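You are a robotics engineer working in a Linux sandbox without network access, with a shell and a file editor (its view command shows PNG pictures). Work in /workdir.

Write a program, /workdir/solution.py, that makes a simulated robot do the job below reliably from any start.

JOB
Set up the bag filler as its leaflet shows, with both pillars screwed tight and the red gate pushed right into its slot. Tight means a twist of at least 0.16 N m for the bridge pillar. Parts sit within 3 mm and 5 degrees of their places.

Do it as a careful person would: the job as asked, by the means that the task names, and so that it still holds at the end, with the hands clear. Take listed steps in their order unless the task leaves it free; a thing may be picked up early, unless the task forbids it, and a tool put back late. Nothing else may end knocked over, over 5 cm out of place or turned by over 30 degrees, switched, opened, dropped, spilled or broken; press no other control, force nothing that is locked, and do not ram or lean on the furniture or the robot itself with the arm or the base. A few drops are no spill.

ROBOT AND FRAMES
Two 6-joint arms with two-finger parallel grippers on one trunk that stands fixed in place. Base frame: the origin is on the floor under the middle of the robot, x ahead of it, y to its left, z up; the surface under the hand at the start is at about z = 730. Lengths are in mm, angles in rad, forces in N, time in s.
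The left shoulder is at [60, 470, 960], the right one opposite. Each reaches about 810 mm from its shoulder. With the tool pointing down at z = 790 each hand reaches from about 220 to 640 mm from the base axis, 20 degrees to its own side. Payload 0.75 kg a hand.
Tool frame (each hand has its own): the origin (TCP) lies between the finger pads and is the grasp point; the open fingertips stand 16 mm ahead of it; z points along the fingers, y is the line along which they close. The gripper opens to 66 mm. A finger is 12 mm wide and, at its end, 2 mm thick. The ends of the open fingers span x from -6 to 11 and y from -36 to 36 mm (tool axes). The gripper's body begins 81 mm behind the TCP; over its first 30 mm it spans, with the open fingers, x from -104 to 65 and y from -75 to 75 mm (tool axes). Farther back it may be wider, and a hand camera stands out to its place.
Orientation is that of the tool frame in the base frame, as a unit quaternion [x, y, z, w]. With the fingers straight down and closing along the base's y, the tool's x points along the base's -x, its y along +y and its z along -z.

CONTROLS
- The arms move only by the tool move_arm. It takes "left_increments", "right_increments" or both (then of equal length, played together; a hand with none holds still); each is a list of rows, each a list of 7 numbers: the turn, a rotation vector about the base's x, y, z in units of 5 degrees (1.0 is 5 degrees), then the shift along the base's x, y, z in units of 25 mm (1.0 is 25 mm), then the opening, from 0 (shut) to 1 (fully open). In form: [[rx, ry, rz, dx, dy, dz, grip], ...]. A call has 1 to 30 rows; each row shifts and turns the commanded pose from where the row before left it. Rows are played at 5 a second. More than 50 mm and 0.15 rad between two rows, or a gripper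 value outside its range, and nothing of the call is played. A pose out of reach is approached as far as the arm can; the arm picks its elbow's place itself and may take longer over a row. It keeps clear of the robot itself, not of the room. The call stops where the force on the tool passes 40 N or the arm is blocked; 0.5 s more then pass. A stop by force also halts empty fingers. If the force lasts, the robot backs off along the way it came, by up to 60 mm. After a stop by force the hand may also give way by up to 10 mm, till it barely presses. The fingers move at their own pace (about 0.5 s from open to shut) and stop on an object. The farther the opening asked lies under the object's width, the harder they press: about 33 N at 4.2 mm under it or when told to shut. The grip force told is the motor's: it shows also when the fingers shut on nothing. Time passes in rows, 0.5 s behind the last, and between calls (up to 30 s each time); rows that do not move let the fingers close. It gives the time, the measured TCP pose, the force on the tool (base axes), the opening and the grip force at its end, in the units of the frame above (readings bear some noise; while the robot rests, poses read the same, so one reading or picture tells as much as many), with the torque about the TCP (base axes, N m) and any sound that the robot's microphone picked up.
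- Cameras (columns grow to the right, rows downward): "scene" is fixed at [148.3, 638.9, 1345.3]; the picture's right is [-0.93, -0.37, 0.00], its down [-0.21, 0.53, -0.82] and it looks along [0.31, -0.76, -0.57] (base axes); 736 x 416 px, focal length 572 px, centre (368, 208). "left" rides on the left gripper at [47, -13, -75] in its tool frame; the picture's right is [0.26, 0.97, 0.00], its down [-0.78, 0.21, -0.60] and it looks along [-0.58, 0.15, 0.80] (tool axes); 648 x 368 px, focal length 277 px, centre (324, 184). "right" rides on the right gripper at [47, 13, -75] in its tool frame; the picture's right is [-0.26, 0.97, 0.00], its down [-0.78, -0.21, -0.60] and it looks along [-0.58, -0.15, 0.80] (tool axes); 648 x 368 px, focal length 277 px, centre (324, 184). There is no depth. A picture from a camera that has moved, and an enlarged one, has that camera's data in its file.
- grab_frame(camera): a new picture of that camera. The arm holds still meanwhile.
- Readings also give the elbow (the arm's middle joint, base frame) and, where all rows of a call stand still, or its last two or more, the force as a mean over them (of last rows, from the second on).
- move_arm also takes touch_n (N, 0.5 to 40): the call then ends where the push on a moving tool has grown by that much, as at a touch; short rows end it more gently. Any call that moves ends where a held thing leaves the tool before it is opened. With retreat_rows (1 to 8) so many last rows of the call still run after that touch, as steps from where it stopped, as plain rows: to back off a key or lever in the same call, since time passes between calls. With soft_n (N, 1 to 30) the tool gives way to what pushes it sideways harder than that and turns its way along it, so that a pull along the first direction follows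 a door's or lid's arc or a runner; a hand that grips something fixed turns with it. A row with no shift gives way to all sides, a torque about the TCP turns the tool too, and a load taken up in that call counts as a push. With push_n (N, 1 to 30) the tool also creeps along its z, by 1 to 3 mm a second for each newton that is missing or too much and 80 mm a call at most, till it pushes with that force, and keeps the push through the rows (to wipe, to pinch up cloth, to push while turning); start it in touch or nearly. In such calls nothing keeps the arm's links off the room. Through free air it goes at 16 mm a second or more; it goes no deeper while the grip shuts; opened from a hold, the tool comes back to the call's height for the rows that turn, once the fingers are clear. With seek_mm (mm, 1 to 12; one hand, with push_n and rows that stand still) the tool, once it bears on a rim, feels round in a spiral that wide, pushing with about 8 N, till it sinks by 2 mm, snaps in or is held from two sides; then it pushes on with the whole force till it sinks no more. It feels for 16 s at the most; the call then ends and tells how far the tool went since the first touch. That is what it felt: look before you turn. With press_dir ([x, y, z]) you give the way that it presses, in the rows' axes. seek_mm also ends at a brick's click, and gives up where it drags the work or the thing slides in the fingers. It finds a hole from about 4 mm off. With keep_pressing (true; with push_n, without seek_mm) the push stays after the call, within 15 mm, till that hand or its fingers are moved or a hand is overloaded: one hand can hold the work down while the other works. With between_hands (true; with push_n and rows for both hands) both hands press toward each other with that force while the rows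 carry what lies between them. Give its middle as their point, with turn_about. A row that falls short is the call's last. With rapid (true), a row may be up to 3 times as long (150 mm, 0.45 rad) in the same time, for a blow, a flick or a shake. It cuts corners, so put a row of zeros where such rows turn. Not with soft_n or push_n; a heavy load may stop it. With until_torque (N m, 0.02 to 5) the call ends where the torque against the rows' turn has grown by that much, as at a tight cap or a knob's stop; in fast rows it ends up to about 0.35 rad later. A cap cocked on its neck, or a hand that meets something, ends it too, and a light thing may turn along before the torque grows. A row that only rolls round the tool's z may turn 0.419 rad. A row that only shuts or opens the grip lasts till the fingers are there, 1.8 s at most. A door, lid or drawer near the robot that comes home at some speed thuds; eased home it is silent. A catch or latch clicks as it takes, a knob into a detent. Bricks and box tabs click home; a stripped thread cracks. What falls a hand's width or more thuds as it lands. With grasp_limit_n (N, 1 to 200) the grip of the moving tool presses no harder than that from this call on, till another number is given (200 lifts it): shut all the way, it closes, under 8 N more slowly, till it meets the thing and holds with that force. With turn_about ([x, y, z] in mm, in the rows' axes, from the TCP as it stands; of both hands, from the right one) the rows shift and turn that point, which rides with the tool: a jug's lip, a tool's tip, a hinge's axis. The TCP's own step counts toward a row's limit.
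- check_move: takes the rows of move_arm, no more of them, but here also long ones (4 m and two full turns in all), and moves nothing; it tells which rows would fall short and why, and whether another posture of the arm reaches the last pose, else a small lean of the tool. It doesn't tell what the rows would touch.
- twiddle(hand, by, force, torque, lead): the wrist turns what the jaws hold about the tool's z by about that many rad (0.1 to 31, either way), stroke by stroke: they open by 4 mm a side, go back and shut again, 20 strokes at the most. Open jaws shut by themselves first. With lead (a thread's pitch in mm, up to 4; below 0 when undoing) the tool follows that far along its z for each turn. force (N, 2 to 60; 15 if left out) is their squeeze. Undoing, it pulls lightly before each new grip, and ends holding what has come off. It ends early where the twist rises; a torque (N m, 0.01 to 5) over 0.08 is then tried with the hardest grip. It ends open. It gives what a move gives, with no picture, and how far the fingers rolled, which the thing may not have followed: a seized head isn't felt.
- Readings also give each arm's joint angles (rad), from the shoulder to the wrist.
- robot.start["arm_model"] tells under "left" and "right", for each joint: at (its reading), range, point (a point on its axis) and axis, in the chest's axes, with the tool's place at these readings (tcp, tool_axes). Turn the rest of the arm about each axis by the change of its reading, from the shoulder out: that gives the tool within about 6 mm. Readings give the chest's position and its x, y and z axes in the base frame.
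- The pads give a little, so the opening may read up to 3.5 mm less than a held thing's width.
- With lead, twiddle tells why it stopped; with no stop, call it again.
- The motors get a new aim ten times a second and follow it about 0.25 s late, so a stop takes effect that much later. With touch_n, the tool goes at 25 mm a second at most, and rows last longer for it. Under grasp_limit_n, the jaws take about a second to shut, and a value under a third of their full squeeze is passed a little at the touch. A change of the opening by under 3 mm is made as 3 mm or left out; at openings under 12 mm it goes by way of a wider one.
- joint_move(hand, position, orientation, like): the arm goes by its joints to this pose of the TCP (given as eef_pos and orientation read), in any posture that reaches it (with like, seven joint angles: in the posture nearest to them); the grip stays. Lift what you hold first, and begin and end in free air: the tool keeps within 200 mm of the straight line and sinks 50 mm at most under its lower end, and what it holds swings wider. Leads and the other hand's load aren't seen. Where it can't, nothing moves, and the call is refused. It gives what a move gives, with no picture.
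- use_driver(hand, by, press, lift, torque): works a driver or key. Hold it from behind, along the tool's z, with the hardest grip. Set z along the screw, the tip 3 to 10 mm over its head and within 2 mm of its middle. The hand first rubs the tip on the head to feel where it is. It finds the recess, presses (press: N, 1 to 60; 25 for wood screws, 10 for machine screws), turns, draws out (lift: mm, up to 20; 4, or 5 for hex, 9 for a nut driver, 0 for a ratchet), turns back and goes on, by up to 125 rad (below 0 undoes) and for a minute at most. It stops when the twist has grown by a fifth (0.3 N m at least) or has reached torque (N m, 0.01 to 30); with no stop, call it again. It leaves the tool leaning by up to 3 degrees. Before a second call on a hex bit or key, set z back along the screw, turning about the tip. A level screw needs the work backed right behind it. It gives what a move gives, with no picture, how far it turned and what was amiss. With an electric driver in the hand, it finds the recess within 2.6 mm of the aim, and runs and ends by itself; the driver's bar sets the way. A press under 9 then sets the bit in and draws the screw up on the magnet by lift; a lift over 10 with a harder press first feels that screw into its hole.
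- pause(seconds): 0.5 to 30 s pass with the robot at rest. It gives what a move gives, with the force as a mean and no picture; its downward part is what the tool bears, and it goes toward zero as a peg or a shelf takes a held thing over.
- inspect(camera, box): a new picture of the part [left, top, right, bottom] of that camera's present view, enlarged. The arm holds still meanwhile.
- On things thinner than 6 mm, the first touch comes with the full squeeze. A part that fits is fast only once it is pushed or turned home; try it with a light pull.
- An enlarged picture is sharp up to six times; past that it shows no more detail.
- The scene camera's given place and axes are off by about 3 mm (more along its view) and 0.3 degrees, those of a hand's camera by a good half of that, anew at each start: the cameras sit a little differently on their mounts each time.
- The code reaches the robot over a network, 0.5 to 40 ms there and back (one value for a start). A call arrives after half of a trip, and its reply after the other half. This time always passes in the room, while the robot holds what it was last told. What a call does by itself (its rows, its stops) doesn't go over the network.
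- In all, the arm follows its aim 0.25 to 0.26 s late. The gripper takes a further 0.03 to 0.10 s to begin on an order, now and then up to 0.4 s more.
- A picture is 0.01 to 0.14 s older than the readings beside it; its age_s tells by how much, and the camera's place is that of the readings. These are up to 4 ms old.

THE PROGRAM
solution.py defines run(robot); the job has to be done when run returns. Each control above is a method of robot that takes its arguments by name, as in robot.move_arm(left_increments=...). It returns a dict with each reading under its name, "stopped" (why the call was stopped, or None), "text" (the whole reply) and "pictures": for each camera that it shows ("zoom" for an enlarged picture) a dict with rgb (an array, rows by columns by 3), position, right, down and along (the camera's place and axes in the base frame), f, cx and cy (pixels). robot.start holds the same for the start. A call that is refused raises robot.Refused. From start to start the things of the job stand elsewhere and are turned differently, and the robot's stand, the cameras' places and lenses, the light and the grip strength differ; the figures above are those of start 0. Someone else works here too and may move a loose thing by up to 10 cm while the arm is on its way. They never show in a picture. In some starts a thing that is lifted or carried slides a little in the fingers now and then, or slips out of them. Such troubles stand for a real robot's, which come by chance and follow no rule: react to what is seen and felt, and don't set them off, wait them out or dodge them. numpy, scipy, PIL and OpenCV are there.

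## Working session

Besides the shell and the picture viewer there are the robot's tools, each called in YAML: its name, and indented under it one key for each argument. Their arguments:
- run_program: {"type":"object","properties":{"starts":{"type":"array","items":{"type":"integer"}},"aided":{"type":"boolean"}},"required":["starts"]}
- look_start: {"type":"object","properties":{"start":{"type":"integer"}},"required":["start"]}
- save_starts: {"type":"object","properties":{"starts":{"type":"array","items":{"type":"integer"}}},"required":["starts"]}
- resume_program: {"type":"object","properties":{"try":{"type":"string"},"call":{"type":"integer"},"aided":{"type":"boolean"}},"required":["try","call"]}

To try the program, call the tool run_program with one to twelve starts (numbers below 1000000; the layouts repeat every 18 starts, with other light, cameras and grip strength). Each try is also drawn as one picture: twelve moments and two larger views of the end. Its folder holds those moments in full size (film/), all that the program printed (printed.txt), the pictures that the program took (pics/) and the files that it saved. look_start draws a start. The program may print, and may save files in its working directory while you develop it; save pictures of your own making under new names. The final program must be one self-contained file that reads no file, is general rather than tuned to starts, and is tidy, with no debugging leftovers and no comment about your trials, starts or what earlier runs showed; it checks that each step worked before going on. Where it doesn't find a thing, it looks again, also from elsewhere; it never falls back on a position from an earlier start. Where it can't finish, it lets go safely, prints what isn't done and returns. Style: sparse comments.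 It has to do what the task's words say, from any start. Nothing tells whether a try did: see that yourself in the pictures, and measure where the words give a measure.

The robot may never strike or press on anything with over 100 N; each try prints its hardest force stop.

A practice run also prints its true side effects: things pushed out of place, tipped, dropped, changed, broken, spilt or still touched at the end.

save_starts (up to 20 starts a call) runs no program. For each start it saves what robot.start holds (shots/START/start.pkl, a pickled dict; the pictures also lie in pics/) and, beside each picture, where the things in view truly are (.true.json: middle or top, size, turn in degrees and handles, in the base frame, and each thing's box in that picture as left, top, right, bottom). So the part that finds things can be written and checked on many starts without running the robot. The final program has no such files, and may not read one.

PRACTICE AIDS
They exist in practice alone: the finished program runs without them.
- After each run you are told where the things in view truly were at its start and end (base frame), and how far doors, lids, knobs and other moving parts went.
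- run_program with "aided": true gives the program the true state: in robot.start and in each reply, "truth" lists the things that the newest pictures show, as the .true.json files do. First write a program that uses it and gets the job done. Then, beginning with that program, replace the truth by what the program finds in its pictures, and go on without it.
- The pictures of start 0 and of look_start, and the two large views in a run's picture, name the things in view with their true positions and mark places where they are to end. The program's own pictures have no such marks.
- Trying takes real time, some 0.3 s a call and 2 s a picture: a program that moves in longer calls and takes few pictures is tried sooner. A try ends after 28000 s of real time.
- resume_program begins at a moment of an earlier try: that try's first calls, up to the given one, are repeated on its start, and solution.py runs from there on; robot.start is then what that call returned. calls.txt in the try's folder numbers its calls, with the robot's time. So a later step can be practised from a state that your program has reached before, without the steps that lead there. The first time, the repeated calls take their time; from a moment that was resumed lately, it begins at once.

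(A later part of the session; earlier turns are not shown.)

run_program:
  starts: [117,118,119,120,121,122,123,124,125,126,127,128]

```text
start 117: the program ran to its end; ended at 888 s after 715 calls; force stops 0; side effects: none; picture: runs/077_start117/film.png
truly, at the start (base frame, mm): catch cup middle [370.0, 53.0, 758.0], turned -90.0 degrees; hopper bridge middle [320.0, -100.0, 760.0], turned -90.0 degrees; slide gate middle [355.0, 128.0, 763.0], turned -90.0 degrees; button hopper middle [490.0, -290.0, 782.0], turned -90.0 degrees; hopper cover middle [364.0, -270.0, 754.0], turned 94.0 degrees; bridge pillar middle [500.0, 115.0, 788.0], turned -90.0 degrees; bridge pillar middle [500.0, 55.0, 788.0], turned -90.0 degrees; filler board middle [400.0, -100.0, 744.0], turned -90.0 degrees; filler base middle [460.0, -100.0, 753.0], turned -90.0 degrees
truly, at the end (base frame, mm): catch cup middle [461.0, -98.0, 774.0], turned -131.0 degrees; hopper bridge middle [456.0, -99.0, 840.0], turned -90.0 degrees; slide gate middle [442.0, -98.0, 854.0], turned -90.0 degrees; button hopper middle [460.0, -99.0, 882.0], turned -77.0 degrees; hopper cover middle [461.0, -99.0, 925.0], turned 106.0 degrees; bridge pillar middle [460.0, -31.0, 805.0], turned -97.0 degrees; bridge pillar middle [460.0, -167.0, 805.0], turned 174.0 degrees; filler board middle [401.0, -100.0, 744.0], turned -90.0 degrees; filler base middle [460.0, -99.0, 753.0], turned -90.0 degrees
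The bag filler is set up.

start 118: the program ran to its end; ended at 1087 s after 924 calls; force stops 0; side effects: none; picture: runs/077_start118/film.png
truly, at the start (base frame, mm): catch cup middle [436.0, 97.0, 758.0], turned -54.0 degrees; hopper bridge middle [355.0, -45.0, 758.0], turned 47.0 degrees; slide gate middle [405.0, 178.0, 763.0], turned -90.0 degrees; button hopper middle [540.0, -240.0, 782.0], turned -90.0 degrees; hopper cover middle [357.0, -187.0, 754.0], turned 0.0 degrees; bridge pillar middle [550.0, 165.0, 788.0], turned -90.0 degrees; bridge pillar middle [550.0, 105.0, 788.0], turned -90.0 degrees; filler board middle [450.0, -50.0, 744.0], turned -90.0 degrees; filler base middle [510.0, -50.0, 753.0], turned -90.0 degrees
truly, at the end (base frame, mm): catch cup middle [508.0, -49.0, 774.0], turned -109.0 degrees; hopper bridge middle [504.0, -49.0, 840.0], turned -90.0 degrees; slide gate middle [490.0, -49.0, 854.0], turned -90.0 degrees; button hopper middle [508.0, -49.0, 882.0], turned -88.0 degrees; hopper cover middle [509.0, -49.0, 925.0], turned 49.0 degrees; bridge pillar middle [509.0, -117.0, 805.0], turned -151.0 degrees; bridge pillar middle [508.0, 19.0, 805.0], turned -101.0 degrees
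The bag filler is set up.

start 119: the program ran to its end; ended at 892 s after 755 calls; force stops 0; side effects: none; picture: runs/077_start119/film.png
truly, at the start (base frame, mm): catch cup middle [400.0, 45.0, 758.0], turned -56.0 degrees; hopper bridge middle [320.0, -100.0, 760.0], turned -90.0 degrees; slide gate middle [356.0, 128.0, 763.0], turned -90.0 degrees; button hopper middle [490.0, -290.0, 782.0], turned -90.0 degrees; hopper cover middle [376.0, -280.0, 754.0], turned 176.0 degrees; bridge pillar middle [500.0, 115.0, 788.0], turned -90.0 degrees; bridge pillar middle [500.0, 55.0, 788.0], turned -90.0 degrees; filler board middle [400.0, -100.0, 744.0], turned -90.0 degrees; filler base middle [460.0, -100.0, 753.0], turned -90.0 degrees
truly, at the end (base frame, mm): catch cup middle [460.0, -99.0, 774.0], turned -98.0 degrees; hopper bridge middle [455.0, -100.0, 840.0], turned -90.0 degrees; slide gate middle [441.0, -99.0, 854.0], turned -90.0 degrees; button hopper middle [460.0, -99.0, 882.0], turned -100.0 degrees; hopper cover middle [459.0, -99.0, 925.0], turned 176.0 degrees; bridge pillar middle [460.0, -32.0, 805.0], turned -101.0 degrees; bridge pillar middle [460.0, -168.0, 805.0], turned -62.0 degrees; filler board middle [400.0, -100.0, 744.0], turned -90.0 degrees; filler base middle [460.0, -100.0, 753.0], turned -90.0 degrees
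The bag filler is set up.

start 120: the program ran to its end; ended at 829 s after 643 calls; force stops 0; side effects: none; picture: runs/077_start120/film.png
truly, at the start (base frame, mm): catch cup middle [415.0, 139.0, 758.0], turned 178.0 degrees; hopper bridge middle [309.0, 15.0, 760.0], turned 95.0 degrees; slide gate middle [355.0, 228.0, 763.0], turned -90.0 degrees; button hopper middle [490.0, -190.0, 782.0], turned -90.0 degrees; hopper cover middle [313.0, -189.0, 754.0], turned 116.0 degrees; bridge pillar middle [500.0, 215.0, 788.0], turned -90.0 degrees; bridge pillar middle [500.0, 155.0, 788.0], turned -90.0 degrees; filler board middle [400.0, 0.0, 744.0], turned -90.0 degrees; filler base middle [460.0, 0.0, 753.0], turned -90.0 degrees; bag filler leaflet middle [729.0, -42.0, 863.0], turned -106.0 degrees
truly, at the end (base frame, mm): catch cup middle [460.0, 0.0, 774.0], turned 161.0 degrees; hopper bridge middle [455.0, 1.0, 840.0], turned -90.0 degrees; slide gate middle [441.0, 1.0, 854.0], turned -90.0 degrees; button hopper middle [461.0, 1.0, 882.0], turned -99.0 degrees; hopper cover middle [461.0, 0.0, 925.0], turned 35.0 degrees; bridge pillar middle [460.0, 69.0, 805.0], turned -104.0 degrees; bridge pillar middle [460.0, -67.0, 805.0], turned -32.0 degrees
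The bag filler is set up.

start 121: the program ran to its end; ended at 816 s after 650 calls; force stops 0; side effects: none; picture: runs/077_start121/film.png
truly, at the start (base frame, mm): catch cup middle [370.0, 53.0, 758.0], turned -90.0 degrees; hopper bridge middle [320.0, -100.0, 760.0], turned -90.0 degrees; slide gate middle [356.0, 128.0, 763.0], turned -90.0 degrees; button hopper middle [490.0, -290.0, 782.0], turned -90.0 degrees; hopper cover middle [337.0, -270.0, 754.0], turned 85.0 degrees; bridge pillar middle [500.0, 115.0, 788.0], turned -90.0 degrees; bridge pillar middle [500.0, 55.0, 788.0], turned -90.0 degrees; filler board middle [400.0, -100.0, 744.0], turned -90.0 degrees; filler base middle [460.0, -100.0, 753.0], turned -90.0 degrees
truly, at the end (base frame, mm): catch cup middle [461.0, -98.0, 774.0], turned -129.0 degrees; hopper bridge middle [456.0, -98.0, 840.0], turned -90.0 degrees; slide gate middle [442.0, -98.0, 854.0], turned -90.0 degrees; button hopper middle [461.0, -99.0, 882.0], turned -47.0 degrees; hopper cover middle [462.0, -98.0, 925.0], turned 134.0 degrees; bridge pillar middle [461.0, -31.0, 805.0], turned -102.0 degrees; bridge pillar middle [461.0, -167.0, 805.0], turned -125.0 degrees; filler board middle [401.0, -99.0, 744.0], turned -90.0 degrees; filler base middle [461.0, -99.0, 753.0], turned -90.0 degrees
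The bag filler is set up.

start 122: the program ran to its end; ended at 1076 s after 955 calls; force stops 0; side effects: none; picture: runs/077_start122/film.png
truly, at the start (base frame, mm): catch cup middle [484.0, 145.0, 758.0], turned -78.0 degrees; hopper bridge middle [324.0, -16.0, 758.0], turned 99.0 degrees; slide gate middle [405.0, 228.0, 763.0], turned -90.0 degrees; button hopper middle [540.0, -190.0, 782.0], turned -90.0 degrees; hopper cover middle [423.0, -192.0, 754.0], turned 70.0 degrees; bridge pillar middle [550.0, 215.0, 788.0], turned -90.0 degrees; bridge pillar middle [550.0, 155.0, 788.0], turned -90.0 degrees; filler board middle [450.0, 0.0, 744.0], turned -90.0 degrees; filler base middle [510.0, 0.0, 753.0], turned -90.0 degrees
truly, at the end (base frame, mm): catch cup middle [511.0, -1.0, 774.0], turned -83.0 degrees; hopper bridge middle [506.0, 0.0, 840.0], turned -89.0 degrees; slide gate middle [492.0, 0.0, 854.0], turned -89.0 degrees; button hopper middle [511.0, 0.0, 882.0], turned -44.0 degrees; hopper cover middle [512.0, 0.0, 925.0], turned -25.0 degrees; bridge pillar middle [510.0, 67.0, 805.0], turned -102.0 degrees; bridge pillar middle [511.0, -69.0, 805.0], turned -179.0 degrees
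The bag filler is set up.

start 123: the program ran to its end; ended at 1001 s after 858 calls; force stops 0; side effects: none; picture: runs/077_start123/film.png
truly, at the start (base frame, mm): catch cup middle [413.0, -93.0, 758.0], turned -105.0 degrees; hopper bridge middle [325.0, -22.0, 758.0], turned 87.0 degrees; slide gate middle [406.0, 128.0, 763.0], turned -90.0 degrees; button hopper middle [540.0, -290.0, 782.0], turned -90.0 degrees; hopper cover middle [333.0, -304.0, 754.0], turned 166.0 degrees; bridge pillar middle [550.0, 115.0, 788.0], turned -90.0 degrees; bridge pillar middle [550.0, 55.0, 788.0], turned -90.0 degrees; filler base middle [510.0, -100.0, 753.0], turned -90.0 degrees; filler board middle [450.0, -100.0, 744.0], turned -90.0 degrees; bag filler leaflet middle [752.0, -209.0, 863.0], turned -88.0 degrees
truly, at the end (base frame, mm): catch cup middle [507.0, -101.0, 774.0], turned -120.0 degrees; hopper bridge middle [503.0, -100.0, 840.0], turned -89.0 degrees; slide gate middle [489.0, -100.0, 854.0], turned -89.0 degrees; button hopper middle [508.0, -101.0, 882.0], turned -44.0 degrees; hopper cover middle [509.0, -101.0, 925.0], turned -133.0 degrees; bridge pillar middle [509.0, -169.0, 805.0], turned -113.0 degrees; bridge pillar middle [506.0, -33.0, 805.0], turned -100.0 degrees
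The bag filler is set up.

start 124: the program ran to its end; ended at 843 s after 658 calls; force stops 0; side effects: none; picture: runs/077_start124/film.png
truly, at the start (base frame, mm): catch cup middle [420.0, 3.0, 758.0], turned -90.0 degrees; hopper bridge middle [373.0, -129.0, 760.0], turned 62.0 degrees; slide gate middle [406.0, 78.0, 763.0], turned -90.0 degrees; button hopper middle [540.0, -340.0, 782.0], turned -90.0 degrees; hopper cover middle [329.0, -283.0, 754.0], turned 90.0 degrees; bridge pillar middle [550.0, 65.0, 788.0], turned -90.0 degrees; bridge pillar middle [550.0, 5.0, 788.0], turned -90.0 degrees; filler board middle [450.0, -150.0, 744.0], turned -90.0 degrees; filler base middle [510.0, -150.0, 753.0], turned -90.0 degrees; bag filler leaflet middle [739.0, -247.0, 863.0], turned -91.0 degrees
truly, at the end (base frame, mm): catch cup middle [512.0, -148.0, 774.0], turned -118.0 degrees; hopper bridge middle [507.0, -148.0, 840.0], turned -90.0 degrees; slide gate middle [493.0, -148.0, 854.0], turned -90.0 degrees; button hopper middle [512.0, -148.0, 882.0], turned -34.0 degrees; hopper cover middle [511.0, -149.0, 925.0], turned 45.0 degrees; bridge pillar middle [511.0, -81.0, 805.0], turned -114.0 degrees; bridge pillar middle [512.0, -217.0, 805.0], turned -89.0 degrees; filler board middle [451.0, -149.0, 744.0], turned -90.0 degrees; filler base middle [512.0, -149.0, 753.0], turned -90.0 degrees
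The bag filler is set up.

start 125: the program ran to its end; ended at 816 s after 655 calls; force stops 0; side effects: none; picture: runs/077_start125/film.png
truly, at the start (base frame, mm): catch cup middle [370.0, 53.0, 758.0], turned -90.0 degrees; hopper bridge middle [320.0, -100.0, 760.0], turned -90.0 degrees; slide gate middle [356.0, 128.0, 763.0], turned -90.0 degrees; button hopper middle [490.0, -290.0, 782.0], turned -90.0 degrees; hopper cover middle [322.0, -298.0, 754.0], turned 116.0 degrees; bridge pillar middle [500.0, 115.0, 788.0], turned -90.0 degrees; bridge pillar middle [500.0, 55.0, 788.0], turned -90.0 degrees; filler board middle [400.0, -100.0, 744.0], turned -90.0 degrees; filler base middle [460.0, -100.0, 753.0], turned -90.0 degrees; bag filler leaflet middle [711.0, -185.0, 863.0], turned -99.0 degrees
truly, at the end (base frame, mm): catch cup middle [462.0, -98.0, 774.0], turned -130.0 degrees; hopper bridge middle [457.0, -98.0, 840.0], turned -90.0 degrees; slide gate middle [443.0, -98.0, 854.0], turned -90.0 degrees; button hopper middle [462.0, -99.0, 882.0], turned -101.0 degrees; hopper cover middle [462.0, -99.0, 925.0], turned 152.0 degrees; bridge pillar middle [462.0, -31.0, 805.0], turned -102.0 degrees; bridge pillar middle [461.0, -167.0, 805.0], turned -136.0 degrees; filler board middle [401.0, -99.0, 744.0], turned -90.0 degrees; filler base middle [461.0, -99.0, 753.0], turned -90.0 degrees
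The bag filler is set up.

start 126: the program ran to its end; ended at 906 s after 777 calls; force stops 0; side effects: none; picture: runs/077_start126/film.png
truly, at the start (base frame, mm): catch cup middle [342.0, 103.0, 758.0], turned 18.0 degrees; hopper bridge middle [320.0, -50.0, 760.0], turned -90.0 degrees; slide gate middle [356.0, 178.0, 763.0], turned -90.0 degrees; button hopper middle [490.0, -240.0, 782.0], turned -90.0 degrees; hopper cover middle [329.0, -230.0, 754.0], turned -117.0 degrees; bridge pillar middle [500.0, 165.0, 788.0], turned -90.0 degrees; bridge pillar middle [500.0, 105.0, 788.0], turned -90.0 degrees; filler board middle [400.0, -50.0, 744.0], turned -90.0 degrees; filler base middle [460.0, -50.0, 753.0], turned -90.0 degrees; bag filler leaflet middle [686.0, -122.0, 863.0], turned -89.0 degrees
truly, at the end (base frame, mm): catch cup middle [460.0, -49.0, 774.0], turned -32.0 degrees; hopper bridge middle [455.0, -49.0, 840.0], turned -91.0 degrees; slide gate middle [441.0, -48.0, 854.0], turned -91.0 degrees; button hopper middle [460.0, -50.0, 882.0], turned -42.0 degrees; hopper cover middle [460.0, -50.0, 925.0], turned -73.0 degrees; bridge pillar middle [459.0, -117.0, 805.0], turned -154.0 degrees; bridge pillar middle [460.0, 19.0, 805.0], turned -102.0 degrees
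The bag filler is set up.

start 127: the program ran to its end; ended at 981 s after 841 calls; force stops 0; side effects: none; picture: runs/077_start127/film.png
truly, at the start (base frame, mm): catch cup middle [401.0, 70.0, 758.0], turned -46.0 degrees; hopper bridge middle [362.0, -74.0, 759.0], turned -4.0 degrees; slide gate middle [406.0, 178.0, 763.0], turned -90.0 degrees; button hopper middle [540.0, -240.0, 782.0], turned -90.0 degrees; hopper cover middle [358.0, -227.0, 754.0], turned 60.0 degrees; bridge pillar middle [550.0, 165.0, 788.0], turned -90.0 degrees; bridge pillar middle [550.0, 105.0, 788.0], turned -90.0 degrees; filler board middle [450.0, -50.0, 744.0], turned -90.0 degrees; filler base middle [510.0, -50.0, 753.0], turned -90.0 degrees
truly, at the end (base frame, mm): catch cup middle [510.0, -50.0, 774.0], turned -90.0 degrees; hopper bridge middle [505.0, -50.0, 840.0], turned -91.0 degrees; slide gate middle [491.0, -49.0, 854.0], turned -91.0 degrees; button hopper middle [510.0, -50.0, 882.0], turned -55.0 degrees; hopper cover middle [509.0, -50.0, 925.0], turned 121.0 degrees; bridge pillar middle [509.0, -118.0, 805.0], turned -142.0 degrees; bridge pillar middle [511.0, 18.0, 805.0], turned -102.0 degrees
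The bag filler is set up.

start 128: the program ran to its end; ended at 970 s after 816 calls; force stops 0; side effects: none; picture: runs/077_start128/film.png
truly, at the start (base frame, mm): catch cup middle [370.0, 53.0, 758.0], turned -90.0 degrees; hopper bridge middle [297.0, 6.0, 758.0], turned -94.0 degrees; slide gate middle [356.0, 128.0, 763.0], turned -90.0 degrees; button hopper middle [490.0, -290.0, 782.0], turned -90.0 degrees; hopper cover middle [283.0, -206.0, 754.0], turned -161.0 degrees; bridge pillar middle [500.0, 115.0, 788.0], turned -90.0 degrees; bridge pillar middle [500.0, 55.0, 788.0], turned -90.0 degrees; filler board middle [400.0, -100.0, 744.0], turned -90.0 degrees; filler base middle [460.0, -100.0, 753.0], turned -90.0 degrees; bag filler leaflet middle [695.0, -14.0, 863.0], turned -93.0 degrees
truly, at the end (base frame, mm): catch cup middle [461.0, -99.0, 774.0], turned -132.0 degrees; hopper bridge middle [455.0, -99.0, 840.0], turned -92.0 degrees; slide gate middle [441.0, -98.0, 854.0], turned -92.0 degrees; button hopper middle [460.0, -98.0, 882.0], turned -101.0 degrees; hopper cover middle [460.0, -98.0, 925.0], turned -139.0 degrees; bridge pillar middle [462.0, -31.0, 805.0], turned -103.0 degrees; bridge pillar middle [458.0, -167.0, 805.0], turned -67.0 degrees; filler board middle [401.0, -99.0, 744.0], turned -90.0 degrees; filler base middle [460.0, -99.0, 753.0], turned -91.0 degrees
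The bag filler is set up.
```

```bash
cd /workdir && python3 - <<'E'
import numpy as np
# cup, bridge, gate, hopper, cover, pillar, pillar (x, y) as reported at the end of starts 117-128
D={117:[461,-98,456,-99,442,-98,460,-99,461,-99,460,-31,460,-167],118:[508,-49,504,-49,490,-49,508,-49,509,-49,509,-117,508,19],
119:[460,-99,455,-100,441,-99,460,-99,459,-99,460,-32,460,-168],120:[460,0,455,1,441,1,461,1,461,0,460,69,460,-67],
121:[461,-98,456,-98,442,-98,461,-99,462,-98,461,-31,461,-167],122:[511,-1,506,0,492,0,511,0,512,0,510,67,511,-69],
123:[507,-101,503,-100,489,-100,508,-101,509,-101,509,-169,506,-33],124:[512,-148,507,-148,493,-148,512,-148,511,-149,511,-81,512,-217],
125:[462,-98,457,-98,443,-98,462,-99,462,-99,462,-31,461,-167],126:[460,-49,455,-49,441,-48,460,-50,460,-50,459,-117,460,19],
127:[510,-50,505,-50,491,-49,510,-50,509,-50,509,-118,511,18],128:[461,-99,455,-99,441,-98,460,-98,460,-98,462,-31,458,-167]}
want=np.array([[0,0],[-5,0],[-19,0],[0,0],[0,0]])
print({k:round(float(np.linalg.norm((p:=np.reshape(v,(7,2)))[:5]-p[5:].mean(0)-want,axis=1).max()),1) for k,v in D.items()})
E
cmp solution.py tmp/final_v4.py && cmp solution.py runs/077_start128/solution.py && echo "solution.py is the tested file"; grep -n "#" solution.py | cut -c1-150
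```

```text
{117: 1.4, 118: 0.5, 119: 1.4, 120: 1.4, 121: 1.4, 122: 1.8, 123: 1.5, 124: 1.1, 125: 1.1, 126: 1.1, 127: 1.0, 128: 1.0}
solution.py is the tested file
15:# Geometry and vision
67:# Each colour is told from its surroundings by one mix of red, green and blue.
298:# One finger as two convex pieces, in tool axes, with y counted outward from its pad.
416:# The lines of a finger's silhouette, in the same terms, with the number of points to take on each.
442:# The height within each thing at which its footprint is the easiest to spot from above.
444:# The same for a hopper on its side, and how it lies then.
503:# The arms
766:# Planning
957:# The job
961:# Each part's place on the base, how deep it goes into what takes it, and from what height it may be let go.
1032:    # Seeing
1280:    # Carrying
1309:        # The fingers centre the part and turn it square.
1358:            # Pressing down makes the hand slide outward, and a loosely fitting part with it.
1410:    # The leaflet's steps
1441:        # The hand keeps its pitch; the gate pivots in the fingers, which holds the nose down.
1563:                # The twist reads roughly, so unless it is clearly enough the pillar gets all that the fingers can give.
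1572:            # A light grip slips on a seated pillar instead of dragging the base round.
1612:    # Getting over troubles
```

View /workdir/runs/077_start128/film.png

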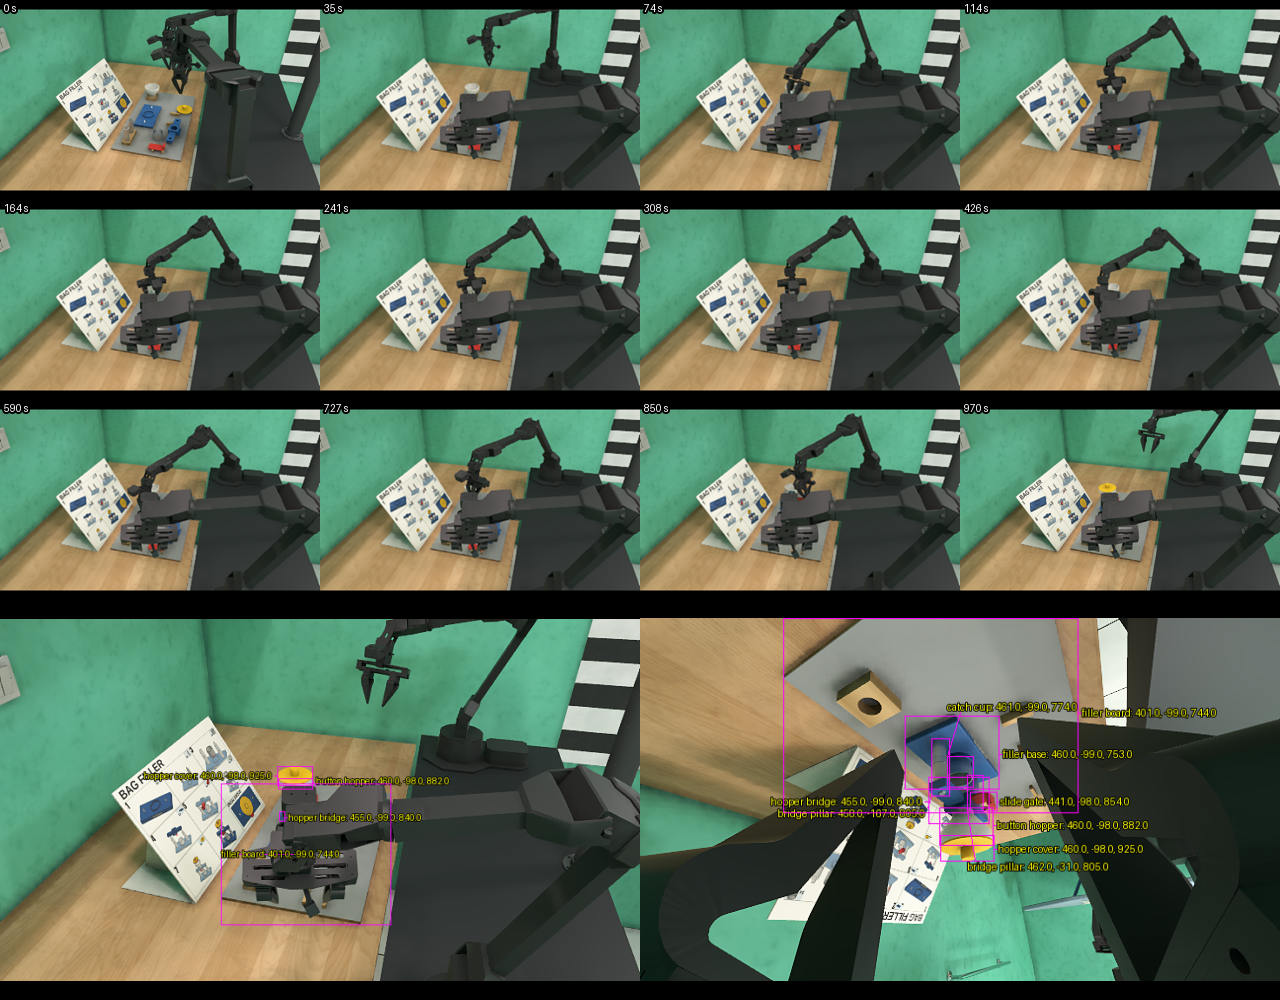

